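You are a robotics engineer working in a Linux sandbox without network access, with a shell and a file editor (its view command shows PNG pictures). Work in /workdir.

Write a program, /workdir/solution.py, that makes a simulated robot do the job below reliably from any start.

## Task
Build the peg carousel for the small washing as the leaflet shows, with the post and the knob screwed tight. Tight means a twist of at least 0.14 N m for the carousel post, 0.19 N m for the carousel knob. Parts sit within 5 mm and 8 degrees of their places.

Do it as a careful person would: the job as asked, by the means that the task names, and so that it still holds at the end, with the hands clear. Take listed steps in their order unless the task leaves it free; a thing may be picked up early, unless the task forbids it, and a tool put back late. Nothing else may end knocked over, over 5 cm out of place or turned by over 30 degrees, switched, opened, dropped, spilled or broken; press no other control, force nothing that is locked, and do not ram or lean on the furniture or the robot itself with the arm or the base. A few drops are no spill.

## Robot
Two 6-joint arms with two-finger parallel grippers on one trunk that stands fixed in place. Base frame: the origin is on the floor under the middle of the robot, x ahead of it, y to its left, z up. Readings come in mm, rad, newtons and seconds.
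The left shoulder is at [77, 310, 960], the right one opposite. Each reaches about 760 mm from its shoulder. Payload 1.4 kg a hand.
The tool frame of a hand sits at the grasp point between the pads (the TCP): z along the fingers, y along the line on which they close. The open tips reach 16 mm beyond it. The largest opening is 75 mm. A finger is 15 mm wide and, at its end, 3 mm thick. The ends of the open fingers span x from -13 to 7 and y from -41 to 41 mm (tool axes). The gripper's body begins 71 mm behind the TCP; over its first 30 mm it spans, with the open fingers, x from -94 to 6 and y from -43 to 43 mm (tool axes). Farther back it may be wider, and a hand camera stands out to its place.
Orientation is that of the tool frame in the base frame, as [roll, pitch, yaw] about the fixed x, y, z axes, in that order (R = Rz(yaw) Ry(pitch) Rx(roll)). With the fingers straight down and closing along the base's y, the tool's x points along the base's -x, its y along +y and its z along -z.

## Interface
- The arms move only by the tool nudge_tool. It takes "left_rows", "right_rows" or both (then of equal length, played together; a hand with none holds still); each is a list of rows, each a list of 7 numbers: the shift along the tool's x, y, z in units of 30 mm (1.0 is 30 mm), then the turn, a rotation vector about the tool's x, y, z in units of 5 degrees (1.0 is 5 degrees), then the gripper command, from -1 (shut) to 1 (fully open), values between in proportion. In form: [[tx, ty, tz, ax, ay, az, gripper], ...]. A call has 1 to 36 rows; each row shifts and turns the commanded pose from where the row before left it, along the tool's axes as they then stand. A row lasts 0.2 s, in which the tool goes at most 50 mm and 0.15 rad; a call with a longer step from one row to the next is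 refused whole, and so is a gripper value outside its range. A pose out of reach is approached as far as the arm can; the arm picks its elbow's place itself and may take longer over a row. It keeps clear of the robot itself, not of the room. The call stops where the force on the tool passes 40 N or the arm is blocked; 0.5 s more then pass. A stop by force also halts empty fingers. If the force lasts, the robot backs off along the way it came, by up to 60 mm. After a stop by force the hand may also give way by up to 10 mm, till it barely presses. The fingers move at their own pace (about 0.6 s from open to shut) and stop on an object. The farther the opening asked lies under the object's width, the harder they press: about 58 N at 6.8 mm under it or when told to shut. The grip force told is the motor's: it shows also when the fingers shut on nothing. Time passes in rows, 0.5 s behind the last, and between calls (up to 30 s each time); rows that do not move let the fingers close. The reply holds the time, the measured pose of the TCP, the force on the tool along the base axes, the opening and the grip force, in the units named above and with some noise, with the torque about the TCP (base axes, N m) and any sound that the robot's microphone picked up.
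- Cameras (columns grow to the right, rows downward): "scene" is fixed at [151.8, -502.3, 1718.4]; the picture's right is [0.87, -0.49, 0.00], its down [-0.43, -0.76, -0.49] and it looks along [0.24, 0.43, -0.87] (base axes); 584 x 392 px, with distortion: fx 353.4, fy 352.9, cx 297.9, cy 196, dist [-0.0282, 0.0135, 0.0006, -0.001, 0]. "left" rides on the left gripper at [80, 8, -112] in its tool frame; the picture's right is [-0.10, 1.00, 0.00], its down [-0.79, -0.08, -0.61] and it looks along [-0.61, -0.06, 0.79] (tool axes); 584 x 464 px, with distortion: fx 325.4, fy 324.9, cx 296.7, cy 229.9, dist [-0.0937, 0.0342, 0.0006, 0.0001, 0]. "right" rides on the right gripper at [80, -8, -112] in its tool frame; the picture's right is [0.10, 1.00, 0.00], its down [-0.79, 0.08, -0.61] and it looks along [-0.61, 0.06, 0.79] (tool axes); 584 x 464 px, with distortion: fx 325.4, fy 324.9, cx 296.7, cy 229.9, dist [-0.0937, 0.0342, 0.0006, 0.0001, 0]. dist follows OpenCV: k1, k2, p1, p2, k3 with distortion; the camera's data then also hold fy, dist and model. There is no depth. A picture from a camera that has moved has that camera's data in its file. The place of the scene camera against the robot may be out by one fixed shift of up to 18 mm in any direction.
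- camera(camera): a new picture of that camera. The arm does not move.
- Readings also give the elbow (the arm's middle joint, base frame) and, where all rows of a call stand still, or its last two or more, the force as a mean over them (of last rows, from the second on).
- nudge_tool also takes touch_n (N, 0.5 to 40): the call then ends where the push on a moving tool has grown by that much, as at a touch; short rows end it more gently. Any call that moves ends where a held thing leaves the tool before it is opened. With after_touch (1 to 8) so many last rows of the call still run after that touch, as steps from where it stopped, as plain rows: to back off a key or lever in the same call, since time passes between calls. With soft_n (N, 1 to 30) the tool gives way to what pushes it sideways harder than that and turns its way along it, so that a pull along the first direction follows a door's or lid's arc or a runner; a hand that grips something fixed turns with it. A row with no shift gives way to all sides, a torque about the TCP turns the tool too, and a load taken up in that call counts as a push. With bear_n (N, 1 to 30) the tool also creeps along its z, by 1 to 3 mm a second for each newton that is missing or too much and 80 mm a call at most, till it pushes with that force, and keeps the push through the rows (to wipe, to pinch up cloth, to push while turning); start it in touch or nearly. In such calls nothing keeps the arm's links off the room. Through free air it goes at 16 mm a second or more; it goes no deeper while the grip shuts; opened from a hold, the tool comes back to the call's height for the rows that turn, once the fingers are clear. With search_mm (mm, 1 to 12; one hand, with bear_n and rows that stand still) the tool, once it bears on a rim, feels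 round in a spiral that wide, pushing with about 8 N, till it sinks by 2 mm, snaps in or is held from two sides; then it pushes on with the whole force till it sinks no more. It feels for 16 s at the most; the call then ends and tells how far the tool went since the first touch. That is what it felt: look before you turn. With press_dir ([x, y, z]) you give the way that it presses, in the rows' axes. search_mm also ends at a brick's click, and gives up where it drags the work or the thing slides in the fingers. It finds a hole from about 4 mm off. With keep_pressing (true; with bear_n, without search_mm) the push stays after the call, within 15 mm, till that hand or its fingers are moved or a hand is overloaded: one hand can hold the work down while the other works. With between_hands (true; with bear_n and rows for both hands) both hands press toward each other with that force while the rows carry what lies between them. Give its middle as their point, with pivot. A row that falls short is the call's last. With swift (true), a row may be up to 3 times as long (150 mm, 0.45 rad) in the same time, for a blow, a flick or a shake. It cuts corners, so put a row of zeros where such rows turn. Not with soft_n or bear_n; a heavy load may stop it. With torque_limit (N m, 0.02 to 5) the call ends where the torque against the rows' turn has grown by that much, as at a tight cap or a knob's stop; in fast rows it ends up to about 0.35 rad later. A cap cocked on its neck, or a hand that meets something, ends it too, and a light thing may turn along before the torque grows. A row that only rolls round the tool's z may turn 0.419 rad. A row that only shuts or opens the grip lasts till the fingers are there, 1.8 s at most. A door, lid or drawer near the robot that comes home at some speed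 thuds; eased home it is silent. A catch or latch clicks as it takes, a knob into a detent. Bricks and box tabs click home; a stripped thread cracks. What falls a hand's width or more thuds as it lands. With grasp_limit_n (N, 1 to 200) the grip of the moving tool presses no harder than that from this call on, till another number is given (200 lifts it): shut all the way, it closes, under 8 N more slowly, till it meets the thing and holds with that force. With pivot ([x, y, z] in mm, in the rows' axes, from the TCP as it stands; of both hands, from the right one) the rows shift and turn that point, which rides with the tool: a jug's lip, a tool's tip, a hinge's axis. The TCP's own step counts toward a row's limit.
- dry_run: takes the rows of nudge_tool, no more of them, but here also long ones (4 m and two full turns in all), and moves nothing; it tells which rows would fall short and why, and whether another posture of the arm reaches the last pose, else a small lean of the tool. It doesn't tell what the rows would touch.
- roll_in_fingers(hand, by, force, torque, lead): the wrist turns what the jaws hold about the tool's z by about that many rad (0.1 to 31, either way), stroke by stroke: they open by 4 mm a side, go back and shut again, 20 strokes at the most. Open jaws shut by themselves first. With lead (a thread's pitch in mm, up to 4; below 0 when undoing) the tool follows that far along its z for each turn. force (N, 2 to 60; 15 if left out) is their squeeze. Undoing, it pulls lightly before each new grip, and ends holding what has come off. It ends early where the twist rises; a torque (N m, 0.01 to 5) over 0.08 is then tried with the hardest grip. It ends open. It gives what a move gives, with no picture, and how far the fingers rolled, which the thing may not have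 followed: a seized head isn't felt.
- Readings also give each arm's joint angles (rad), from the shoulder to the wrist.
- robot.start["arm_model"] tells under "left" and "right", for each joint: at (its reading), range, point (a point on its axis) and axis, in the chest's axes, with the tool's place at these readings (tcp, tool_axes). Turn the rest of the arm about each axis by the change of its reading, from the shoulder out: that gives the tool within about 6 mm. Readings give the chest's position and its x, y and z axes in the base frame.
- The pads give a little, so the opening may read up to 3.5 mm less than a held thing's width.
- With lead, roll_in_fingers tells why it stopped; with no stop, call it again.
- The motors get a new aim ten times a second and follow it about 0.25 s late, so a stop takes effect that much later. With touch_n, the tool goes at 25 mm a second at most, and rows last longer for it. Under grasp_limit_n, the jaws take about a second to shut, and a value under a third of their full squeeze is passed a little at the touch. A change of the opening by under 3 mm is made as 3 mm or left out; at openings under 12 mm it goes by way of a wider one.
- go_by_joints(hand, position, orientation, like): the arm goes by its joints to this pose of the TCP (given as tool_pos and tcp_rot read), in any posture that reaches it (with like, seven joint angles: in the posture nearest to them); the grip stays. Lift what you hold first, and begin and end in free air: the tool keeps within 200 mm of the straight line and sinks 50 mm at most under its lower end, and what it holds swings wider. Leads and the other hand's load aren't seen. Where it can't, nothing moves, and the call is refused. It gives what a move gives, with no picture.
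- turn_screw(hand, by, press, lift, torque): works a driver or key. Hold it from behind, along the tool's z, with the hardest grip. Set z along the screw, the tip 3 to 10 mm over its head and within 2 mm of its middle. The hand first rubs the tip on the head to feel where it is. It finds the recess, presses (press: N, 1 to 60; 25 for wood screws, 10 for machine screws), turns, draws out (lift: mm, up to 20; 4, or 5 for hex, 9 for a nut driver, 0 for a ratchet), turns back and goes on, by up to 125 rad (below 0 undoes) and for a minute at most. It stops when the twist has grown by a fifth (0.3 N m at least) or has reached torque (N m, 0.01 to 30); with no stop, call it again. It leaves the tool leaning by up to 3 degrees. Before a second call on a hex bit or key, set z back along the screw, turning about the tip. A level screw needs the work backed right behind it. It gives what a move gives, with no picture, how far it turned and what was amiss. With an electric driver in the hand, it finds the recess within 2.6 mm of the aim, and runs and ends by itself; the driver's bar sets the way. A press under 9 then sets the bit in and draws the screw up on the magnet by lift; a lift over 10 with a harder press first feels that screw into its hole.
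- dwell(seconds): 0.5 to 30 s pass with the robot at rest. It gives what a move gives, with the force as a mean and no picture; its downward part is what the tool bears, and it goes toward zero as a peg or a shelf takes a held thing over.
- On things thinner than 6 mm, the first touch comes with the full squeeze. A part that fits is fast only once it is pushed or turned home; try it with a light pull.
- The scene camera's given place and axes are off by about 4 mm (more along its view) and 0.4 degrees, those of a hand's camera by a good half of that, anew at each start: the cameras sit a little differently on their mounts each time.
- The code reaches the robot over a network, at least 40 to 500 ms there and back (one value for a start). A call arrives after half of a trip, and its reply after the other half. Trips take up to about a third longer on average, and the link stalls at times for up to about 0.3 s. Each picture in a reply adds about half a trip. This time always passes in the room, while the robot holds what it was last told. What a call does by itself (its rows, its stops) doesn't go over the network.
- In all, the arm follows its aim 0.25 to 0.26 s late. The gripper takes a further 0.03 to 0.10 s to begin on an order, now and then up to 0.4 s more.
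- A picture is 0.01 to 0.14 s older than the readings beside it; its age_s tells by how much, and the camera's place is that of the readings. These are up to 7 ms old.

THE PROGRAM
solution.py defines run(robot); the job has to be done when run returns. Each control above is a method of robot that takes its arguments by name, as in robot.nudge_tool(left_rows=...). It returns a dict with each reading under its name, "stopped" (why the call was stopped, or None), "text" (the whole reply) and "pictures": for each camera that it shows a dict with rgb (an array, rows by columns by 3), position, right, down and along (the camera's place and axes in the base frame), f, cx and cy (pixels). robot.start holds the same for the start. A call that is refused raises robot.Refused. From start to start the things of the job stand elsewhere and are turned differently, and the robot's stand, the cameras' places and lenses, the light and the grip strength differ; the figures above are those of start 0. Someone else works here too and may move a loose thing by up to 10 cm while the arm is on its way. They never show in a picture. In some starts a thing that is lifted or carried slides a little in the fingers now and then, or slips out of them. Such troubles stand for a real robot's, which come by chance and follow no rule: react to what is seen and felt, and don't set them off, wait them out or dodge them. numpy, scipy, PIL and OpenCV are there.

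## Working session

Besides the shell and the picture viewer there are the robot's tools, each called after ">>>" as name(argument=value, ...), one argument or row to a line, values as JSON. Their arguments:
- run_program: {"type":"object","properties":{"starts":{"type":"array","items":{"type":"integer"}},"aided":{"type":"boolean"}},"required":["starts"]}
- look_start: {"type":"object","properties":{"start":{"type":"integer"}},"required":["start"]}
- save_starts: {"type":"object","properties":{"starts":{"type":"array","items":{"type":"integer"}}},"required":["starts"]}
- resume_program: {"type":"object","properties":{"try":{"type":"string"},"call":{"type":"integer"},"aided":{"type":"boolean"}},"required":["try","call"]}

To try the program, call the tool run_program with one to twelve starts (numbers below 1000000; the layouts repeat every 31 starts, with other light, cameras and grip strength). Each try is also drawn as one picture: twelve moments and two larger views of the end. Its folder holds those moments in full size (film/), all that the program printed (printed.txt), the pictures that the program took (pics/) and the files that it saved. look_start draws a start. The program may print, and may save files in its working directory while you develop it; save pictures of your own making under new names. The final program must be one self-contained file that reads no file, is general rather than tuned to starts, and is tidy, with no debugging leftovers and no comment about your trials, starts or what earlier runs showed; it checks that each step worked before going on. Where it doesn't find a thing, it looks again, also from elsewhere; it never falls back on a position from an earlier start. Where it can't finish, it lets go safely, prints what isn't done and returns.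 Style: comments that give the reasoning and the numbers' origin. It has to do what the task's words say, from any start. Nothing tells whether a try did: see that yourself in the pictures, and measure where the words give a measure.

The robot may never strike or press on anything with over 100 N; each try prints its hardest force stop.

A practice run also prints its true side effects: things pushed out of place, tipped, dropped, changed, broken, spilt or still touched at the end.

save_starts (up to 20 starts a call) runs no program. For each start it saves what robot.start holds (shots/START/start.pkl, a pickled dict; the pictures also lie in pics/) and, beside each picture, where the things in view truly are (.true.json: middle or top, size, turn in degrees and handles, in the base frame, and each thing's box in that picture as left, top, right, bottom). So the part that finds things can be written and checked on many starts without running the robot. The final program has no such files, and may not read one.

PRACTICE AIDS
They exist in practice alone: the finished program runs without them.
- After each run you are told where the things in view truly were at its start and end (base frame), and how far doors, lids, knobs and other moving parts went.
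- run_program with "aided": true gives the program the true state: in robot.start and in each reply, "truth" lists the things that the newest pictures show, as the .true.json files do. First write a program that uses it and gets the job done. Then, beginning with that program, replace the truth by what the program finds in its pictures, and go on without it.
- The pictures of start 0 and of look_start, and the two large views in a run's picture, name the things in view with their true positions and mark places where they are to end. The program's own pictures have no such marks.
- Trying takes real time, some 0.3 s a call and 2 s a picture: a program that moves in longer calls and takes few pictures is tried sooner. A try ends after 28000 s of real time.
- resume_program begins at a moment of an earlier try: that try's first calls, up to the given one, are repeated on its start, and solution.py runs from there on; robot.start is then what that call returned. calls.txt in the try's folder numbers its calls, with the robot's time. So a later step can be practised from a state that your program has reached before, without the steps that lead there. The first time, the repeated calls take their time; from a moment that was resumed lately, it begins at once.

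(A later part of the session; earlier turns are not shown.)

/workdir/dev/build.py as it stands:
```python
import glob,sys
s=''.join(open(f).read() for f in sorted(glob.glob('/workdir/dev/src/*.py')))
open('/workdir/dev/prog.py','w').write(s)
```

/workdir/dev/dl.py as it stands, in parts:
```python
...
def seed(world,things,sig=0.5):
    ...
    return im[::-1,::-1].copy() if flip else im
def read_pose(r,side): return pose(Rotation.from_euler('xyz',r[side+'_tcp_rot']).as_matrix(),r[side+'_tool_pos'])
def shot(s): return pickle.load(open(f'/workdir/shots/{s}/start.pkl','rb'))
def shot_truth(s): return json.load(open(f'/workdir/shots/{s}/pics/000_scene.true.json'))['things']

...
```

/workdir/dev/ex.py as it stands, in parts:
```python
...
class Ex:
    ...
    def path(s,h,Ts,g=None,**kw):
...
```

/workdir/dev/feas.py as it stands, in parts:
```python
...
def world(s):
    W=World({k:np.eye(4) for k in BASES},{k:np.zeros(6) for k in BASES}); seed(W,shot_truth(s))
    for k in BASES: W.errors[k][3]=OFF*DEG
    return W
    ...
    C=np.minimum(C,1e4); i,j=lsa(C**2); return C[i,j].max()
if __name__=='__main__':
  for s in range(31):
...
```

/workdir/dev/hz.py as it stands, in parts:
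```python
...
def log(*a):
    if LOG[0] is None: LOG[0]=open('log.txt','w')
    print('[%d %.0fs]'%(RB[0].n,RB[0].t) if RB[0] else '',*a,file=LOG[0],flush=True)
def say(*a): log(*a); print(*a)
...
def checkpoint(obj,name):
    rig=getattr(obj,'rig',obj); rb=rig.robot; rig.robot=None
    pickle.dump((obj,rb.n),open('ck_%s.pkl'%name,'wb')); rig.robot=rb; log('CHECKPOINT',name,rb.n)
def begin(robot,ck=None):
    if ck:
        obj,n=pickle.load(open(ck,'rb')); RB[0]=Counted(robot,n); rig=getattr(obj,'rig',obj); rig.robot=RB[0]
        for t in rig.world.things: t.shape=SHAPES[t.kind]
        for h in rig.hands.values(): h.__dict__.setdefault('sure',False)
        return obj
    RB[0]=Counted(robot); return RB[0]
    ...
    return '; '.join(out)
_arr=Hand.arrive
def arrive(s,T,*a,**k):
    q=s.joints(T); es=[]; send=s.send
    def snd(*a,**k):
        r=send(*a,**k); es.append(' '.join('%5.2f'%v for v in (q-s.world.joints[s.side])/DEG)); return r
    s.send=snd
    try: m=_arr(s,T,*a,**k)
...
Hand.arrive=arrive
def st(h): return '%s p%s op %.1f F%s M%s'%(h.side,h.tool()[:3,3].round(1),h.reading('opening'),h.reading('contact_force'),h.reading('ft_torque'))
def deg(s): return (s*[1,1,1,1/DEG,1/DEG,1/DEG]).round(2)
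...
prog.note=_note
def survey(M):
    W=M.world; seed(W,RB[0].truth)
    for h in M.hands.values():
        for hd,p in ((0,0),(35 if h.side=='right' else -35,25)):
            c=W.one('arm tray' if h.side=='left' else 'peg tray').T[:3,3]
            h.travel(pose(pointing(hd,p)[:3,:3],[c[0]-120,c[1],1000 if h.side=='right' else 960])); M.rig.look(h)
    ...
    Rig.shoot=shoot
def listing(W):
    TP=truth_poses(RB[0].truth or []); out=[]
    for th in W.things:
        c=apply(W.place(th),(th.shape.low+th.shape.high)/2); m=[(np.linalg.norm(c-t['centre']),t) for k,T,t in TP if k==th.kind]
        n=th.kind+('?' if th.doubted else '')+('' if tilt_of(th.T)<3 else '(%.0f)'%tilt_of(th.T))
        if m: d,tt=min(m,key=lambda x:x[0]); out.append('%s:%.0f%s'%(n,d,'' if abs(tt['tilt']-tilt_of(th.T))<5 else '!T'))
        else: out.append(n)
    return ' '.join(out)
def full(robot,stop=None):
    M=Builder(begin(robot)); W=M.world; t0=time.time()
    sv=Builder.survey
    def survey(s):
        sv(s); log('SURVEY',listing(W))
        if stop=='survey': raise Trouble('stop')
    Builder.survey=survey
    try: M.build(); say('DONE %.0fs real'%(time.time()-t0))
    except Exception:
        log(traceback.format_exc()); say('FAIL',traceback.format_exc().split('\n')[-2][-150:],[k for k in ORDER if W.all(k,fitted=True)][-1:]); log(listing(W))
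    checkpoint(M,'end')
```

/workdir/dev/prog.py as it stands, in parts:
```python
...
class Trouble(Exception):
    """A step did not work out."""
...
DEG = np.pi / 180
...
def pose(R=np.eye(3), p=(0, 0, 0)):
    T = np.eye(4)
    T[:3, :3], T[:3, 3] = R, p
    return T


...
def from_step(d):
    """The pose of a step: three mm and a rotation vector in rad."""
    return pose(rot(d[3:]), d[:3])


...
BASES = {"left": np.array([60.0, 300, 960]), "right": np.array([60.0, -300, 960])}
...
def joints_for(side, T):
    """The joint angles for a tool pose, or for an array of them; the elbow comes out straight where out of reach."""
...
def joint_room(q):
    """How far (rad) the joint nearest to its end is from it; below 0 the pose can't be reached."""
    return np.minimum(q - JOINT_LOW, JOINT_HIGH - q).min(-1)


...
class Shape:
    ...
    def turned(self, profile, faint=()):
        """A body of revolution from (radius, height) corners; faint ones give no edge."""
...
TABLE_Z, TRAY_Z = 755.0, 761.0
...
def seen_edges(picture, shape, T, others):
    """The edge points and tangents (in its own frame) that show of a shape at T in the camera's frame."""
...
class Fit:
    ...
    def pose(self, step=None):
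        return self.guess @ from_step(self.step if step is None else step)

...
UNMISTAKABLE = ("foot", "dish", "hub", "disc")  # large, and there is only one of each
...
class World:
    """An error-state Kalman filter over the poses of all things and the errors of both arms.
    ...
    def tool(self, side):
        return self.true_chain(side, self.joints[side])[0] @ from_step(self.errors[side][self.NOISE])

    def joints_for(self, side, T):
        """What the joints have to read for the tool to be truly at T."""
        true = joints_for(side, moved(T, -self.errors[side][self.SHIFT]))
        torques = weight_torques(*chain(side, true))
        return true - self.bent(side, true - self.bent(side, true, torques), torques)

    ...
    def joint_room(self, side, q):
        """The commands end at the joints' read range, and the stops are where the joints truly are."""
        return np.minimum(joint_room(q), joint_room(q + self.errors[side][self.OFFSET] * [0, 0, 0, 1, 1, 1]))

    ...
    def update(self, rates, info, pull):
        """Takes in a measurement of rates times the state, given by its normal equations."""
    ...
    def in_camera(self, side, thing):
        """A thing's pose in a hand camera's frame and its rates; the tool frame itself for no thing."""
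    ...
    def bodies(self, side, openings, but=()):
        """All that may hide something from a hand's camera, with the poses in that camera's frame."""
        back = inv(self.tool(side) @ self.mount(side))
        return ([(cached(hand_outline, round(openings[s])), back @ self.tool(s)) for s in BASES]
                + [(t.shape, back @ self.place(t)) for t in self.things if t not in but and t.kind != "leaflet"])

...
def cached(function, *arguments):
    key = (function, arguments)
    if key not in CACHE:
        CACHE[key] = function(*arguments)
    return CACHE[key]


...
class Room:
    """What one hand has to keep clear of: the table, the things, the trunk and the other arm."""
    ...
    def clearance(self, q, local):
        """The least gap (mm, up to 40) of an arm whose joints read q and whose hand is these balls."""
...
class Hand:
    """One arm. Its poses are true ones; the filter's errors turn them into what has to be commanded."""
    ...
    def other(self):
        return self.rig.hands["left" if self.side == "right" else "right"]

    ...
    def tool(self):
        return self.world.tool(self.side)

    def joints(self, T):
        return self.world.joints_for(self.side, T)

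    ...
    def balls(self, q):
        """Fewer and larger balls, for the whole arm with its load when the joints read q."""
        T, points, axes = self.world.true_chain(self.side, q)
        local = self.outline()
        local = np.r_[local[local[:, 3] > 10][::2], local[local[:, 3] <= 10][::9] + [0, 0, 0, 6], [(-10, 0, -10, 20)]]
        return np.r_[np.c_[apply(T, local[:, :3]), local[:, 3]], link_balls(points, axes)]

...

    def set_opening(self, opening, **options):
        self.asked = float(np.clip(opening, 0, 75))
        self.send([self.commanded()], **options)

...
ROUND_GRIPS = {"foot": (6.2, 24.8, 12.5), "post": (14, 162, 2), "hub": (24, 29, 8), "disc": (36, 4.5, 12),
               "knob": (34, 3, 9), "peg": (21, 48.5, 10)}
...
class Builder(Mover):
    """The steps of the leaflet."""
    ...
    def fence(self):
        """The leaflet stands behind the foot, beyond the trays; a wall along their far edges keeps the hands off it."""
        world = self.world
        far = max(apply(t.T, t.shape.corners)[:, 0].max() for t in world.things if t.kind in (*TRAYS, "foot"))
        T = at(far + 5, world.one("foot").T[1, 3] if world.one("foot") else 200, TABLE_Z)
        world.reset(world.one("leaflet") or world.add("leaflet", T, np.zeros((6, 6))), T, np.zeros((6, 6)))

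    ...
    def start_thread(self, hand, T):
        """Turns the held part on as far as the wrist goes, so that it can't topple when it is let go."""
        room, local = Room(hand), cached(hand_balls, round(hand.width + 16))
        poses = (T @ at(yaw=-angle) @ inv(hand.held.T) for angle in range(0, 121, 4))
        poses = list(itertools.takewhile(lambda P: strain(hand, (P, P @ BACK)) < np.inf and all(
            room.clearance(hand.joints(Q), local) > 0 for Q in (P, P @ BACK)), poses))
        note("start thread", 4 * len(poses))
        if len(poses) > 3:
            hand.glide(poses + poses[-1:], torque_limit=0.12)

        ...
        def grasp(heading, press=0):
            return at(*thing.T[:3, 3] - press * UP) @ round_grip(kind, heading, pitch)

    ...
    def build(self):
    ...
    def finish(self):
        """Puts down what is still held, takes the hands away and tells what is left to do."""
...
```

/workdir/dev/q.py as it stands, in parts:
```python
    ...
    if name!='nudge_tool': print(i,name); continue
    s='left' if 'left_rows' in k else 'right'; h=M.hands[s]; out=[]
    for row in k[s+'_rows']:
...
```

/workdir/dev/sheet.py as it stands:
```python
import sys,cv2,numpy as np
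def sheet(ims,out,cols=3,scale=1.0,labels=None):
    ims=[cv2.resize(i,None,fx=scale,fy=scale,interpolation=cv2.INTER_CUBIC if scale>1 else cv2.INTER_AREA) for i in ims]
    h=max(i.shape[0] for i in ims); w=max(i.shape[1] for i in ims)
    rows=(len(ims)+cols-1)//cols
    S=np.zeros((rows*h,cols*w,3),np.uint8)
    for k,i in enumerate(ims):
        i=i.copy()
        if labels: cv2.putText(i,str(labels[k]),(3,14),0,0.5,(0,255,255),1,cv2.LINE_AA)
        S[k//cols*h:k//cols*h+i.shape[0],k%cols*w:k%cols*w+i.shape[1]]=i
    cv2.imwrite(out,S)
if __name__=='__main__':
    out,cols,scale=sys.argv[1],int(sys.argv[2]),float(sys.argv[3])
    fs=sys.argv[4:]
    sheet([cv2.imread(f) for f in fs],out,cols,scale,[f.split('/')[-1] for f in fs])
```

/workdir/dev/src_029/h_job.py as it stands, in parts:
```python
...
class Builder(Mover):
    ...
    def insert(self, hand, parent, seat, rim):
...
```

```bash
cd /workdir/dev; cat src/a_geometry.py; cat src/e_finder.py; ls /workdir /workdir/runs 2>/dev/null | head -60
```

```text
"""Builds the peg carousel in the leaflet's order: dish, post, hub, arms, clamp disc, knob, pegs.

The fits leave 0.5 to 0.8 mm a side, while the hands lie some millimetres and degrees from where
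they are read. So the edges of the parts' known shapes are fitted to every picture of the hand
cameras, and one Kalman filter holds the places of all parts together with the errors of both arms.
Lengths are in mm; angles are in degrees where a name or a comment doesn't say rad.
"""
import contextlib
import copy
import itertools

import cv2
import numpy as np
from scipy.sparse.csgraph import dijkstra
from scipy.spatial import ConvexHull
from scipy.spatial.distance import cdist
from scipy.spatial.transform import Rotation


class Trouble(Exception):
    """A step did not work out."""


class NoWay(Trouble):
    """A pose can't be reached by a clear way; nothing has moved."""


# ------------------------------------------------------------------------------------- poses

UP = np.array([0.0, 0.0, 1.0])
DEG = np.pi / 180


def rot(v):
    return cv2.Rodrigues(np.array(v, float))[0]


def rotvec(R):
    return Rotation.from_matrix(R).as_rotvec()


def pose(R=np.eye(3), p=(0, 0, 0)):
    T = np.eye(4)
    T[:3, :3], T[:3, 3] = R, p
    return T


def at(x=0, y=0, z=0, yaw=0):
    return pose(rot(UP * yaw * DEG), (x, y, z))


def turn(x=0, y=0, z=0):
    return pose(rot(np.array([x, y, z]) * DEG))


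def inv(T):
    return pose(T[:3, :3].T, -T[:3, :3].T @ T[:3, 3])


def apply(T, points):
    return np.asarray(points, float) @ T[:3, :3].T + T[:3, 3]


def moved(T, shift):
    return pose(T[:3, :3], T[:3, 3] + shift)


def raised(T, height):
    return moved(T, UP * height)


def from_step(d):
    """The pose of a step: three mm and a rotation vector in rad."""
    return pose(rot(d[3:]), d[:3])


def to_step(T):
    return np.r_[T[:3, 3], rotvec(T[:3, :3])]


def skew(v):
    return np.array([[0, -v[2], v[1]], [v[2], 0, -v[0]], [-v[1], v[0], 0]])


def adjoint(T):
    """Turns a small step in the frame T into the same step in the frame around it."""
    A = np.zeros((6, 6))
    A[:3, :3] = A[3:, 3:] = T[:3, :3]
    A[:3, 3:] = skew(T[:3, 3]) @ T[:3, :3]
    return A


def spread(mm, degrees):
    """The covariance of a step, from its standard deviations along and about the three axes."""
    return np.diag(np.r_[np.ones(3) * mm, np.ones(3) * DEG * degrees] ** 2)


def wrap(angle, period=360):
    return (angle + period / 2) % period - period / 2


def bearing(v):
    return np.arctan2(v[1], v[0]) / DEG


def yaw_of(T):
    return bearing(T[:3, 0])


def tilt_of(T):
    return np.arccos(np.clip(T[2, 2], -1, 1)) / DEG


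def apart(A, B):
    """The level distance of two poses."""
    return float(np.hypot(*(A[:2, 3] - B[:2, 3])))


def upright(T):
    return at(*T[:3, 3], yaw_of(T))


def pointing(heading, pitch=0, lean=0):
    """A tool that points down with its camera looking along heading, pitched ahead and leant aside."""
    return turn(z=heading) @ turn(y=-pitch) @ turn(x=lean) @ pose(np.diag([-1.0, 1, -1]))


def between(A, B, mm=30, degrees=6):
    """The poses on the straight way from A to B, without A."""
    shift, spin = B[:3, 3] - A[:3, 3], rotvec(A[:3, :3].T @ B[:3, :3])
    n = int(max(1, np.ceil(np.linalg.norm(shift) / mm), np.ceil(np.linalg.norm(spin) / DEG / degrees)))
    return [pose(A[:3, :3] @ rot(spin * i / n), A[:3, 3] + shift * i / n) for i in range(1, n + 1)]


# -------------------------------------------------------------------------------- kinematics
# The lengths and ranges are those of robot.start["arm_model"], the same for both arms. The joints
# are counted here as heading, shoulder, elbow, wrist pitch, wrist yaw and roll, in rad.

BASES = {"left": np.array([60.0, 300, 960]), "right": np.array([60.0, -300, 960])}
SHOULDER_OUT, UPPER_ARM, FOREARM, WRIST_LINK, ELBOW_ZERO = 20.0, 264.0, 252.24, 74.0, 0.2401
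WRIST_TO_TCP = np.array([44.0, 0, 166.3])
JOINT_LOW = np.array([-2.5, -1.52, 0.49, -1.52, -1.52, -2.04])  # the elbow is not driven straighter than 0.49
JOINT_HIGH = np.array([2.5, 2.04, 3.03, 1.52, 1.52, 2.04])


def joints_for(side, T):
    """The joint angles for a tool pose, or for an array of them; the elbow comes out straight where out of reach."""
    wx, wy, wz = np.moveaxis(T[..., :3, 3] - T[..., :3, :3] @ WRIST_TO_TCP - BASES[side], -1, 0)
    heading = np.arctan2(wy, wx)
    c, s = np.cos(heading)[..., None], np.sin(heading)[..., None]
    # The tool's three axes along the arm's plane, across it and upward.
    out, across, up = c * T[..., 0, :3] + s * T[..., 1, :3], c * T[..., 1, :3] - s * T[..., 0, :3], T[..., 2, :3]
    link = np.arctan2(out[..., 2], up[..., 2]) % (2 * np.pi)
    r, z = np.hypot(wx, wy) - SHOULDER_OUT - WRIST_LINK * np.sin(link), wz - WRIST_LINK * np.cos(link)
    bend = np.arccos(np.clip((r * r + z * z - UPPER_ARM ** 2 - FOREARM ** 2) / (2 * UPPER_ARM * FOREARM), -1, 1))
    shoulder = np.arctan2(r, z) - np.arctan2(FOREARM * np.sin(bend), UPPER_ARM + FOREARM * np.cos(bend))
    yaw_axis = np.cos(link)[..., None] * out - np.sin(link)[..., None] * up
    return np.stack([heading, shoulder, bend + ELBOW_ZERO, link - shoulder - bend - ELBOW_ZERO,
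                     np.arcsin(np.clip(across[..., 2], -1, 1)), np.arctan2(yaw_axis[..., 1], yaw_axis[..., 0])], -1)


def chain(side, q):
    """The tool pose, a point on each joint's axis and the axes."""
    c, s = np.cos(q[0]), np.sin(q[0])
    out, left = np.array([c, s, 0]), np.array([-s, c, 0])
    link = q[1] + q[2] + q[3]

    def along(angle):
        return np.sin(angle) * out + np.cos(angle) * UP

    shoulder = BASES[side] + SHOULDER_OUT * out
    elbow = shoulder + UPPER_ARM * along(q[1])
    pitch = elbow + FOREARM * along(q[1] + q[2] - ELBOW_ZERO)
    wrist = pitch + WRIST_LINK * along(link)
    yaw_axis = along(link + np.pi / 2)
    z = np.cos(q[4]) * along(link) + np.sin(q[4]) * left
    y = np.cos(q[4]) * left - np.sin(q[4]) * along(link)
    c, s = np.cos(q[5]), np.sin(q[5])
    R = np.array([c * yaw_axis - s * y, c * y + s * yaw_axis, z]).T
    return (pose(R, wrist + R @ WRIST_TO_TCP), np.array([BASES[side], shoulder, elbow, pitch, wrist, wrist]),
            np.array([UP, left, left, left, -yaw_axis, -z]))


def joint_room(q):
    """How far (rad) the joint nearest to its end is from it; below 0 the pose can't be reached."""
    return np.minimum(q - JOINT_LOW, JOINT_HIGH - q).min(-1)


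def weight_torques(T, points, axes):
    """The joints' torques (N m) from rough link masses (kg); the filter scales them to the sag."""
    centres = np.array([(points[1] + points[2]) / 2, (points[2] + points[3]) / 2, (points[3] + points[4]) / 2,
                        points[4], apply(T, (-35, 0, -85))])
    carried = np.triu(np.ones((6, 6)))[:, 1:] * [1.2, 1.0, 0.45, 0.35, 0.7]
    lever = carried @ centres - carried.sum(1)[:, None] * points
    return 9.81e-3 * (lever[:, 0] * axes[:, 1] - lever[:, 1] * axes[:, 0])


# ---------------------------------------------------------------------------- finding things

KIT = {"dish": 1, "arm": 6, "knob": 1, "peg": 6, "hub": 1, "disc": 1, "foot": 1, "post": 1}  # the surest to find first
# The ways a part rests on a flat floor, each with the yaws in which it looks different.
ROUND, HALVES = [0], (range(0, 180, 6), range(180, 360, 6))
RESTS = {kind: [(np.eye(4), ROUND)] for kind in ("dish", "knob", "disc", "foot")}
RESTS["hub"] = [(np.eye(4), range(0, 60, 6))]
# An arm lies with its eye on a rest, with its eye on the floor, or on either side.
RESTS["arm"] = list(itertools.product([np.eye(4), at(-48.5) @ turn(y=10.4) @ at(48.5)]
                                      + [at(z=6.8) @ turn(y=-1.8) @ turn(x=side) for side in (-90, 90)], HALVES))
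RESTS["peg"] = [(np.eye(4), range(0, 180, 30))] + [
    (at(z=half) @ turn(y=90 - (10.5 - half) * 1.15) @ turn(z=roll), range(0, 360, 12)) for half, roll in ((6.5, 0), (4.9, 90))]
RESTS["post"] = [(np.eye(4), ROUND)] + [(at(z=11) @ turn(y=90), yaws) for yaws in HALVES]
TRAYS = {"arm tray": ("arm", ARM_RESTS), "peg tray": ("peg", PEG_HOLDERS)}
YAW_SIGMA = {"arm": 5, "hub": 5, "peg": 20}  # the other parts are round


class Finder:
    """Searches one picture of a hand camera for the things that the world doesn't know."""
    CELL = 16  # px of the halved picture: so far a shape can be shifted and still look the same

    def __init__(self, world, picture, side, openings, least_share):
        self.world, self.picture, self.side, self.openings = world, picture, side, openings
        self.least_share = least_share  # of a thing has to show; where much is hidden, a wrong pose may fit as well
        self.small = picture.halved()
        self.hints = []  # places where something may be that has to be seen from nearer or from another side

    def known(self):
        return [t for t in self.world.things if t.kind in KIT and not t.doubted]

    def prepare(self, kind):
        """Maps of the kind's colour and of edges, kept to where the table isn't hidden by the hands or by known parts."""
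        small = self.small
        small.pose = self.world.tool(self.side) @ self.world.mount(self.side)
        height, width = small.rgb.shape[:2]
        points = small.on_level(np.stack(np.meshgrid(np.arange(width), np.arange(height)), -1), TRAY_Z)
        bodies = self.world.bodies(self.side, self.openings, [t for t in self.world.things if t not in self.known()])
        free = np.zeros((height, width), np.float32)
        free.flat[unhidden(apply(inv(small.pose), points), bodies)] = 1
        self.tints = np.pad(small.colour_map(SHAPES[kind].colour) * free, small.PAD)[None]
        self.edges = small.edge_maps() * np.pad(cv2.dilate(free, np.ones((3, 3))), small.PAD)

    def matches(self, kind, pixel, reach):
        """For each way to rest, the best (score, pixel, pose) of a part whose middle shows within reach of a pixel."""
        shape, small, found = SHAPES[kind], self.small, []

        def resting(u, yaw):
            spot = small.on_level(u, TRAY_Z + middle[2])[0]
            return at(*small.on_level(u, self.world.floor(spot, kind) + middle[2])[0], yaw) @ at(*-middle) @ rest

        for rest, yaws in RESTS[kind]:
            middle, best = apply(rest, shape.middle), (0,)
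            frame = inv(small.pose) @ resting(pixel, 0) @ inv(rest) @ at(*middle)
            for yaw in yaws:
                T = frame @ at(yaw=yaw) @ at(*-middle) @ rest
                u = small.pixels(apply(T, shape.core))
                share = small.shifted_mean(self.tints, np.zeros(len(u), int), u, reach)
                if share.max() > 0.45:
                    points, tangents = shape.own_edges(inv(T)[:3, 3], 100)
                    u, normals, _ = small.edge_pixels(apply(T, points), tangents @ T[:3, :3].T)
                    scores = small.shifted_mean(self.edges, small.bins(normals), u, reach) * share
                    shift = np.array(np.unravel_index(scores.argmax(), scores.shape))[::-1] - reach
                    best = max(best, (scores.max(), pixel + shift, yaw), key=lambda b: b[0])
            if best[0] > 0.2:
                found.append((*best[:2], resting(*best[1:])))
        return found

    def guesses(self, kind):
        """The matches of all cells that hold some of the kind's colour and are near enough to tell, the best first."""
        small, reach, found = self.small, self.CELL, []
        for y, x in itertools.product(*(range(reach, n + reach, 2 * reach) for n in small.rgb.shape[:2])):
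            around = self.tints[0, y + small.PAD - 2 * reach:, x + small.PAD - 2 * reach:][:4 * reach, :4 * reach]
            if np.linalg.norm(small.on_level((x, y), TRAY_Z)[0] - small.pose[:3, 3]) < 620 and around.sum() > 12:
                found += self.matches(kind, np.array([x, y]), reach)
        return sorted(found, key=lambda f: -f[0])

    def trial(self, kind, T):
        """Adds a thing at about T and fits it. Its direction from the camera is known better than its place."""
        world, middle = self.world, SHAPES[kind].middle
        A = adjoint(inv(T) @ at(*apply(T, middle)))
        lies = tilt_of(T) > 45
        noise = spread([100, 100, 1 if lies else 0.15], [2 * lies + 0.2] * 2 + [5 if lies else YAW_SIGMA.get(kind, 0.01)])
        thing = world.add(kind, T, A @ noise @ A.T)
        X, rates = world.in_camera(self.side, thing)
        rates = self.picture.pixel_rates(apply(X, middle)) @ X[:3, :3] @ np.c_[np.eye(3), -skew(middle)] @ rates
        world.measure(rates, np.zeros(2), 3.0)
        others = world.bodies(self.side, self.openings, [t for t in world.things if t is thing or t.doubted])
        if kind == "peg" and not lies and not world.one("peg tray"):
            others.append((SLEEVE, X))
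        return thing, world.fit(self.picture, self.side, thing, others)

    def merit(self, kind, T):
        """The quality of the fit near T, 0 if it's of another colour; and how much of it is in the open."""
        thing, fit = self.trial(kind, T)
        self.world.remove(thing)
        hands = self.world.bodies(self.side, self.openings, self.world.things)
        in_view = len(seen_edges(self.picture, thing.shape, fit.pose(), hands)[0]) / max(fit.count, 1)
        return fit.quality * (fit.colour > 0.5 and fit.share() > 0.35), fit.share() * in_view

    def find(self, kind):
        """Adds new things of a kind one by one, as each makes the camera's pose surer for the next."""
        world, core, done = self.world, SHAPES[kind].core, []

        def taken(T):
            return any(np.mean(t.shape.distance(apply(inv(world.place(t)) @ T, core)) < 3) > 0.25 for t in self.known())

        if len(world.all(kind, doubted=False)) == KIT[kind]:
            return
        self.prepare(kind)
        for _, pixel, _ in self.guesses(kind):
            if len(world.all(kind, doubted=False)) == KIT[kind] or len(done) > KIT[kind] + 5:
                return
            if any(np.linalg.norm(pixel - u) < 5 for u in done):
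                continue
            tried = [(*self.merit(kind, T), T) for _, _, T in self.matches(kind, pixel, 5) if not taken(T)]
            if not tried:
                continue
            done.append(pixel)
            note("find", kind, pixel, " ".join("%.2f/%.1f/%.0f" % (m, s, tilt_of(T)) for m, s, T in tried))
            merit, share, T = max(tried, key=lambda t: t[0] - 0.03 * (tilt_of(t[2]) > 5))  # most parts stand upright
            middle = apply(T, SHAPES[kind].middle)
            sure = merit > 0.66 and np.linalg.norm(middle - self.small.pose[:3, 3]) < (560 if kind in UNMISTAKABLE else 460)
            if kind == "arm":  # its long bar matches in any pose, so the best one has to stand out
                rival = max((m for m, _, other in tried if np.linalg.norm(rotvec(T[:3, :3].T @ other[:3, :3])) > 0.5), default=0)
                sure = sure and merit > max(0.77, rival + 0.06)
            if not sure or share < self.least_share:
                self.hints += [middle] if merit > 0.5 else []
            else:
                thing, fit = self.trial(kind, T)
                world.accept(fit)
                if len(world.all(kind)) > KIT[kind]:
                    world.remove(min(world.all(kind, doubted=True), key=lambda t: apart(t.T, thing.T)))
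                self.prepare(kind)

    def find_tray(self, name):
        """Finds a tray by the parts that stand in its places; where several poses suit them, by its own edges."""
        world, (kind, places) = self.world, TRAYS[name]
        standing = [t for t in world.all(kind) if tilt_of(t.T) < 5]
        if world.one(name) or len(standing) < 4:
            return
        real, nominal = np.array([t.T[:2, 3] for t in standing]), np.array([T[:2, 3] for T in places])
        poses = {}
        for yaw, spot, place in itertools.product(range(0, 360, 4), real, nominal):
            gaps = cdist(real - spot, (nominal - place) @ at(yaw=yaw)[:2, :2].T)
            pairs = np.argwhere(gaps < 12)
            if len(pairs) >= 4:
                a, b = real[pairs[:, 0]] @ [1, 1j], nominal[pairs[:, 1]] @ [1, 1j]
                turning = np.exp(1j * np.angle(np.vdot(b - b.mean(), a - a.mean())))
                middle = a.mean() - turning * b.mean()
                T = at(middle.real, middle.imag, TRAY_Z, np.angle(turning) / DEG)
                poses[pairs.tobytes()] = T, len(pairs)
        best = (0,)
        most = max((count for _, count in poses.values()), default=0)
        for T, count in (p for p in poses.values() if p[1] == most):
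            on_it = sum((np.abs(apply(inv(T), t.T[:3, 3])[:2]) < (130, 165)).all() for t in self.known())
            if kind == "peg" or sum(abs(wrap(yaw_of(t.T) - yaw_of(T))) < 20 for t in standing) >= 4:
                tray = self.add_tray(name, T, standing[0])
                fit = world.fit(self.picture, self.side, tray, world.bodies(self.side, self.openings, [tray]))
                world.remove(tray)
                note("tray", name, T[:2, 3], yaw_of(T), count, on_it, fit.quality)
                best = max(best, (fit.quality + 0.1 * on_it, fit.quality, T), key=lambda b: b[0])
        if best[0] and best[1] > 0.3:
            tray = self.add_tray(name, best[2], standing[0])
            for thing, place in itertools.product(standing if kind == "peg" else (), places):
                if apart(thing.T, tray.T @ place) < 8:
                    world.seat(thing, tray, place, spread([0.6, 0.6, 0.1], [1.5, 1.5, 3]))
            world.see(self.picture, self.side, self.openings, [tray])

    def add_tray(self, name, T, beside):
        tray = self.world.add(name, T, np.zeros((6, 6)))
        self.world.seat(tray, beside, inv(beside.T) @ T, np.zeros((6, 6)))
        rates = np.diag([1.0, 1, 0, 0, 0, 0]) @ self.world.place_rates(tray)  # it shares the part's level error only
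        self.world.redefine(tray, T, rates, spread([2.5, 2.5, 0.1], [0.05, 0.05, 1.5]))
        return tray

    def find_post(self):
        """The post is too plain for the search in cells, so it is tried in its holder first."""
        tray = self.world.one("peg tray")
        if tray and not self.world.one("post"):
            post = self.world.add("post", tray.T @ POST_HOLDER, np.zeros((6, 6)))
            self.world.seat(post, tray, POST_HOLDER, spread([1, 1, 0.1], [1.2, 1.2, 0.01]))
            self.world.see(self.picture, self.side, self.openings, [post])
            post.doubted = not post.sight

    def find_all(self):
        for kind in KIT:
            if kind == "post":
                for name in TRAYS:
                    self.find_tray(name)
                self.find_post()
            if kind != "post" or self.world.one("post"):
                self.find(kind)
/workdir:
dev
pics
runs
shots
solution.py
start0
v

/workdir/runs:
003_start0
004_start0
005_start22
006_start0
007_start0
007_start5
007_start9
008_start6
008_start9
009_start0
010_start0
011_start0
012_start22
013_start0
014_start0
015_start0
016_start0
017_start0
018_start0
019_start0
020_start0
021_start0
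022_start0
023_start0
024_start0
025_start0
026_start0
027_start1
027_start2
028_start0
028_start1
028_start9
029_start0
029_start1
029_start9
030_start1
031_start1
031_start4
```

```bash
cd /workdir/dev; cat > /workdir/solution.py <<'EOF'
import sys; sys.path.insert(0,'/workdir/dev')
from hz import *
def run(robot): full(robot)
EOF
python3 - <<'EOF'
s=open('hz.py').read()
a=s.index('_arr=Hand.arrive'); b=s.index('def st(h)')
s=s[:a]+'''_arr=Hand.arrive
def arrive(s,T,*a,**k):
    q=s.joints(T); r=_arr(s,T,*a,**k)
    log('arrive',s.side,(q/DEG).round(0),s.way,((q-s.world.joints[s.side])/DEG).round(2),'miss',(s.tool()[:3,3]-T[:3,3]).round(1)); return r
Hand.arrive=arrive
'''+s[b:]
a=s.index('def survey(M):'); b=s.index('def listing(W)')
s=s[:a]+s[b:]
a=s.index('def full(')
s=s[:a]+'''def full(robot,stop=None,ck=None):
    M=begin(robot,ck) if ck else Builder(begin(robot)); W=M.world; t0=time.time()
    sv=Builder.survey; ns=Builder.next_step
    def survey(s):
        if ck: return
        sv(s); log('SURVEY',listing(W))
        if stop=='survey': raise Trouble('stop')
    last=[None]
    def next_step(s):
        r=ns(s); key=(r and r[0],sum(t.fitted for t in W.things))
        if key!=last[0] and not any(h.held for h in s.hands.values()):
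            last[0]=key; checkpoint(s,'%02d%s'%(key[1],'t' if r and 'tight' in r[0] else '' if 'foot' in s.done else 'f'))
            if stop and r and stop in r[0]: raise Trouble('stop')
        return r
    Builder.survey=survey; Builder.next_step=next_step
    try: M.build()
    except Exception:
        log(traceback.format_exc()); say('EXC',traceback.format_exc().split('\\n')[-2][-150:])
    Builder.next_step=ns
    log(listing(W)); checkpoint(M,'end')
    try: M.finish()
    except Exception: log(traceback.format_exc()); say('EXC finish')
    say('%.0fs real, %.0fs robot, fitted %d'%(time.time()-t0,RB[0].t,sum(t.fitted for t in W.things)))
'''
open('hz.py','w').write(s)
EOF
sed -n 1,80p src/c_picture.py; grep -n "def seen_edges" -A22 src/c_picture.py; grep -n "def link_balls" -A14 src/b_shapes.py; grep -n "def hand_balls" -A25 src/b_shapes.py; grep -h TEXT /workdir/runs/029_start1/log.txt | sed 's/\[[0-9]* [0-9]*s\]//' | cut -c1-200 | sort | uniq -c | sort -rn | head -20
```

```text
# ---------------------------------------------------------------------------------- pictures

class Picture:
    """A picture with its lens model and the measures of edges and colours that the fits need."""
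    BINS, PAD = 12, 96

    def __init__(self, data):
        self.rgb = data["rgb"]
        self.focal, self.centre = np.array([data["f"], data["fy"]]), np.array([data["cx"], data["cy"]])
        self.dist = np.array(data["dist"], float)
        u, _, v = np.linalg.svd(np.array([data["right"], data["down"], data["along"]], float).T)
        self.given = pose(u @ v, data["position"])
        self.pose = self.given
        self.smooth = cv2.GaussianBlur(self.rgb.astype(np.float32), (0, 0), 0.6)
        self.maps = {}

    def halved(self):
        """The picture at half the size, in which a shape matches though it is some percent too large or small."""
        small = copy.copy(self)
        small.rgb = cv2.resize(self.rgb, None, fx=0.5, fy=0.5, interpolation=cv2.INTER_AREA)
        small.focal, small.centre, small.maps = self.focal / 2, (self.centre - 0.5) / 2, {}
        small.smooth = small.rgb.astype(np.float32)
        return small

    def pixels(self, X):
        """Where points of the camera's frame show."""
        n = X[..., :2] / np.maximum(X[..., 2:], 1e-3)
        x, y = n[..., 0], n[..., 1]
        r = np.minimum(x * x + y * y, 3)
        k1, k2, p1, p2 = self.dist[:4]
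        g = 1 + k1 * r + k2 * r * r
        return self.centre + self.focal * np.stack(
            [x * g + 2 * p1 * x * y + p2 * (r + 2 * x * x), y * g + p1 * (r + 2 * y * y) + 2 * p2 * x * y], -1)

    def project(self, points):
        return self.pixels(apply(inv(self.pose), points))

    def on_level(self, pixels, z):
        """Where the rays through these pixels meet the height z."""
        K = np.array([[self.focal[0], 0, self.centre[0]], [0, self.focal[1], self.centre[1]], [0, 0, 1]])
        n = cv2.undistortPoints(np.array(pixels, float).reshape(-1, 1, 2), K, self.dist).reshape(-1, 2)
        rays = np.c_[n, np.ones(len(n))] @ self.pose[:3, :3].T
        return self.pose[:3, 3] + rays * ((z - self.pose[2, 3]) / np.minimum(rays[:, 2], -1e-3))[:, None]

    def shows(self, u, margin=4):
        return ((u > margin) & (u < np.array(self.rgb.shape[1::-1]) - 1 - margin)).all(-1)

    @staticmethod
    def sample(image, u):
        u = np.clip(u, -10, 2000).astype(np.float32)
        if u.ndim == 2:
            return Picture.sample(image, u[:, None])[:, 0]
        return cv2.remap(image, u[..., 0], u[..., 1], cv2.INTER_LINEAR, borderMode=cv2.BORDER_REPLICATE)

    def edge_pixels(self, X, tangents):
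        """For edge points: the pixel, the normal there, and the pixels that 1 mm of the edge takes up."""
        u = self.pixels(X)
        t = (self.pixels(X + 0.1 * tangents) - u) * 10
        length = np.maximum(np.linalg.norm(t, axis=-1), 1e-9)
        return u, np.stack([-t[..., 1], t[..., 0]], -1) / length[..., None], length

    def pixel_rates(self, X):
        """How the pixels of points move for each mm along the camera's axes."""
        u = self.pixels(X)
        return np.stack([self.pixels(X + 0.01 * e) - u for e in np.eye(3)], -1) * 100

    def find_edges(self, u, normals, reach):
        """The offset along its normal of the likeliest edge near each pixel, and its contrast."""
        k = int(2 * reach) + 3
        d = np.arange(-k, k + 1) * 0.5
        grid, along = u[:, None] + d[None, :, None] * normals[:, None], normals[:, None, ::-1] * [1, -1]
        colour = sum(self.sample(self.smooth, grid + s * along) for s in (-1, 0, 1)) / 3
        g, d = np.linalg.norm(colour[:, 2:] - colour[:, :-2], axis=2), d[1:-1]
        peak = (g[:, 1:-1] >= g[:, :-2]) & (g[:, 1:-1] > g[:, 2:])
        merit = peak * np.minimum(g[:, 1:-1], 25) * np.exp(-0.5 * (d[1:-1] / (0.6 * reach)) ** 2)
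        i, j = np.arange(len(u)), merit.argmax(1) + 1
        a, b, c = g[i, j - 1], g[i, j], g[i, j + 1]
        return d[j] + 0.25 * np.clip((a - c) / np.minimum(a - 2 * b + c, -1e-6), -1, 1), b * (merit.max(1) > 0)
136:def seen_edges(picture, shape, T, others):
137-    """The edge points and tangents (in its own frame) that show of a shape at T in the camera's frame."""
138-    points, tangents = shape.edges(inv(T)[:3, 3])
139-    X = apply(T, points)
140-    u, _, length = picture.edge_pixels(X, tangents @ T[:3, :3].T)
141-    keep = np.flatnonzero((X[:, 2] > 20) & picture.shows(u) & (length * X[:, 2] > 0.25 * picture.focal[0]))
142-    keep = keep[unhidden(X[keep], [(shape, T)] + others)]
143-    return points[keep], tangents[keep]
144-
145-
146-def colour_share(picture, shape, T, others):
147-    """The share of a shape's unhidden core that shows its colour; 1 where that can't be told."""
148-    if shape.colour is None:
149-        return 1.0
150-    X = apply(T, shape.core)
151-    X = X[(X[:, 2] > 20) & picture.shows(picture.pixels(X))]
152-    X = X[unhidden(X, others)]
153-    return float(picture.sample(picture.colour_map(shape.colour), picture.pixels(X)).mean()) if len(X) > 3 else 1.0
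154-
155-
156-class Fit:
157-    """The pose of a shape against the camera that best joins its edges with a guess and its covariance.
158-
248:def link_balls(points, axes):
249-    """Balls that cover the forearm and the wrist with its yaw motor, in the base frame."""
250-    forearm = [(*p, 45) for p in np.linspace(points[2], points[3], 6)]
251-    return np.array(forearm + [(*(points[4] + axes[4] * out), 36) for out in (45, 72)])
234:def hand_balls(opening):
235-    """Balls (x, y, z, radius) that cover the fingers, the gripper's body and the camera on its stalk."""
236-    balls = []
237-    table = np.array(FINGER)[::-1]
238-    for z in (16, 12, 8, 4, 0, -5, -10, -16, -23, -30, -38, -47, -56, -64):
239-        x0, x1, thick = (np.interp(z, table[:, 0], table[:, k]) for k in (1, 2, 3))
240-        for x, y, s in itertools.product(np.linspace(x0, x1, 2 + int((x1 - x0) / (6 - z / 7))), (0, thick), (-1, 1)):
241-            balls.append((x, s * (opening / 2 + y), z, 0))
242-    balls = [(x, y, z, max(0, -z / 12)) for x, y, z, _ in balls]  # farther from the tips, more room is left
243-    balls += [(x, y, z, 15) for x in range(-84, 1, 21) for y in (-33, -11, 11, 33) for z in (-72, -90)]
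244-    balls += [(-44, 0, z, 38) for z in (-105, -135, -165)] + [(x, 0, -114, 15) for x in (-5, 10, 25, 40, 55)]
245-    return np.array(balls + [(84, 0, -117, 29)])
246-
247-
248-def link_balls(points, axes):
249-    """Balls that cover the forearm and the wrist with its yaw motor, in the base frame."""
250-    forearm = [(*p, 45) for p in np.linspace(points[2], points[3], 6)]
251-    return np.array(forearm + [(*(points[4] + axes[4] * out), 36) for out in (45, 72)])
      1  TEXT ['stopped in row 6 (left hand): the torque grew by the amount asked; the commanded pose is now the measured one'] | stopped
      1  TEXT ['left hand out of reach, approached as far as the arm can: row 2 (row 2: the arm would meet the other arm; short by 15.0 mm and 0.0 rad)'] 
      1  TEXT ['left hand out of reach, approached as far as the arm can: row 1 (row 1: the arm would meet the other arm; short by 10.0 mm and 0.052 rad)'] 
```

```bash
cd /workdir/dev; cat > mock.py <<'EOF'
"""ideal robot, perception stubbed: finds exceptions and planning dead ends"""
import sys, time, traceback, os
os.environ['OMP_NUM_THREADS']='1'; os.environ['OPENBLAS_NUM_THREADS']='1'
from dl import *
class Refused(Exception): pass
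class Mock:
    Refused=Refused
    def __init__(s,n,out):
        s.start=shot(n); s.r=dict(s.start); s.cmd={h:read_pose(s.start,h) for h in BASES}; s.op={h:75. for h in BASES}; s.t=0; s.M=None; s.out=out; s.n=0; s.worst=[]; s.hint=0; s.pics=0; s.tm={}
    def log(s,*a): print('[%d %.0fs]'%(s.n,s.t),*[np.round(x,2) if isinstance(x,(np.ndarray,float)) else x for x in a],file=s.out,flush=True)
    def spend(s,dt):
        s.t+=dt; f=sys._getframe(2); names=[]
        while f: names.append(f.f_code.co_name); f=f.f_back
        k=next((n for n in names if n in('park','witness','watch','travel','arrive','set_opening','stroke','slide','shoot','glide','settle') and not (n=='travel' and {'park','witness','watch'}&set(names)) and not (n=='glide' and {'slide','stroke'}&set(names))),'other'); s.tm[k]=s.tm.get(k,0)+dt
    def reply(s,stopped=None,extra=None):
        r=dict(s.r,stopped=stopped,time_s=s.t); s.n+=1
        for h in BASES:
            r[h+'_tool_pos']=s.cmd[h][:3,3].tolist(); r[h+'_tcp_rot']=Rotation.from_matrix(s.cmd[h][:3,:3]).as_euler('xyz').tolist(); r[h+'_opening']=s.op[h]
        if extra: r[extra]=''
        return r
    def check(s,h,T):
        M=s.M; hand=M.hands[h]; q=joints_for(h,T)
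        if joint_room(q)<-.004: s.log('OUT OF RANGE',h,q); s.worst.append((-99,s.n,'range'))
        f=sys._getframe(2); names=[]
        while f: names.append(f.f_code.co_name); f=f.f_back
        g=s.room.clearance(q,s.local); return g,[n for n in names if n not in('call','send','<module>','one','build','<lambda>','glide')]
    def nudge_tool(s,**k):
        h='left' if 'left_rows' in k else 'right'; rows=np.array(k[h+'_rows']); assert len(rows)<=36; hand=s.M.hands[h]
        want=(rows[-1,6]+1)*37.5; stopped=None
        if want<1 and s.op[h]>s.hint+2: s.op[h]=s.hint-1; s.spend(.6)
        elif want>=1: s.op[h]=want
        s.room=Room(hand,(),()); s.local=cached(hand_balls,round(max(s.op[h],s.hint+4 if want<1 else 0))); gs=[]; oth=hand.other.balls(s.M.world.joints[hand.other.side]); og=99
        for i,row in enumerate(rows):
            d=np.r_[row[:3]*30,row[3:6]*5*DEG]
            if np.linalg.norm(d[:3])>50 or np.linalg.norm(d[3:])>.15: raise Refused('long row')
            s.cmd[h]=s.cmd[h]@from_step(d); s.spend(max(.2,np.linalg.norm(d[:3])/25 if 'touch_n' in k else 0)); gs.append(s.check(h,s.cmd[h]))
            me=hand.balls(joints_for(h,s.cmd[h])); og=min(og,(cdist(me[:,:3],oth[:,:3])-me[:,3:]-oth[:,3]).min())
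            if 'torque_limit' in k and i>5 and s.kind and s.M.turned[s.kind]>1500: stopped='the torque grew'; break
        g,names=min(gs,key=lambda x:x[0])
        if g<-1.5 and not hand.held or g<-3: s.log('TIGHT %.1f'%g,names); s.worst.append((round(g,1),s.n,'/'.join(names[:3])))
        if og<30: s.log('NEAR OTHER %.0f'%og,names); s.worst.append((round(og),s.n,'other '+'/'.join(names[:3])))
        s.spend(.8); return s.reply(stopped)
    def go_by_joints(s,hand,position,orientation,like):
        s.cmd[hand]=pose(Rotation.from_euler('xyz',orientation).as_matrix(),position); s.spend(1.3); return s.reply()
    def camera(s,camera):
        d=dict(s.start['pictures'][camera]); T=s.cmd[camera]@s.M.world.mounts[camera]
        d.update(position=T[:3,3],right=T[:3,0],down=T[:3,1],along=T[:3,2]); s.spend(.9); s.pics+=1
        return dict(s.reply(),pictures={camera:d})
def see(s,picture,side,openings,focus=(),most=8):
    for t in s.things:
        t.sight=None
        if t in focus or t.holder or t.kind in UNMISTAKABLE:
            T=s.in_camera(side,t)[0]
            n=len(seen_edges(picture,t.shape,T,s.bodies(side,openings,[t]))[0])
            if n>=12 and np.linalg.norm(T[:3,3])<(600 if t.kind in UNMISTAKABLE else 470): t.sight=True; t.doubted=False
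            t.n=n
    RB[0].log('look',side,' '.join('%s:%d'%(t.kind,t.n) for t in focus))
World.see=see
RB=[None]
def one(n,seedn=0):
    out=open('/tmp/mock/%d.txt'%n,'w'); rb=RB[0]=Mock(n,out); prog.note=rb.log; rb.kind=None
    M=rb.M=Builder(rb); W=M.world; rs=np.random.default_rng(n+100*seedn); t0=time.process_time(); troubles=[]
    prog.print=lambda *a:troubles.append(a[0])
    for h in BASES: W.errors[h][:9]=rs.normal(size=9)*W.PRIOR[:9]*.7
    def survey():
        seed(W,shot_truth(n)); M.fence(); W.charted=TABLE_Z
    M.survey=survey
    g0=M.grip
    def grip(hand,thing,grasp):
        rb.hint=grasp.width; g0(hand,thing,grasp)
        if thing.kind!='foot': thing.T=from_step(rs.normal(size=6)*[.7,.1,.7,.4*DEG,1.5*DEG,.4*DEG])@thing.T
    M.grip=grip
    s0=M.screw
    def screw(kind):
        rb.hint=ROUND_GRIPS[kind][0]; rb.kind=kind; s0(kind); rb.kind=None
        t=W.one(kind); t.T[2,3]=W.one('foot').T[2,3]+(24 if kind=='post' else 226)
    M.screw=screw
    try: M.build(); M.finish()
    except Exception: rb.log(traceback.format_exc()); troubles.append('EXC '+traceback.format_exc().split('\n')[-2])
    w={}
    for g,c,k in rb.worst: w.setdefault(k,[]).append((g,c))
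    print(n,'%.0fs robot %.0fs cpu %d pics'%(rb.t,time.process_time()-t0,rb.pics),troubles[-6:],{k:(len(v),min(v)) for k,v in w.items()},flush=True)
    rb.log({k:round(v) for k,v in rb.tm.items()})
    return M
if __name__=='__main__':
    os.makedirs('/tmp/mock',exist_ok=True)
    for a in sys.argv[1:]: one(int(a),int(os.environ.get('SEED',0)))
EOF
python3 build.py; time python3 mock.py 0; tail -5 /tmp/mock/0.txt
```

```text
0 1030s robot 65s cpu 162 pics ['tightening the knob: no hand can turn the knob', 'tightening the knob: no hand can turn the knob', 'tightening the knob: no hand can turn the knob', 'tightening the knob: no hand can turn the knob', 'tightening the knob: no hand can turn the knob', 'Not done: tightening the knob and all after it.'] {'range': (1, (-99, 74)), 'set_opening/screw/screw': (17, (np.float64(-45.0), 494)), 'stroke/screw/screw': (26, (np.float64(-45.0), 493)), 'screw/screw': (1, (np.float64(-1.5), 143)), 'slide/recover': (5, (np.float64(-45.0), 503))}
[514 1030s] ===== tightening the knob
[514 1030s] TROUBLE no hand can turn the knob
[514 1030s] ===== tightening the knob
[514 1030s] TROUBLE no hand can turn the knob
[514 1030s] {'settle': 5, 'travel': 167, 'shoot': 146, 'arrive': 115, 'slide': 105, 'set_opening': 89, 'park': 39, 'witness': 48, 'glide': 26, 'stroke': 273, 'watch': 17}
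real	1m6.081s
user	1m5.224s
sys	0m0.659s
```

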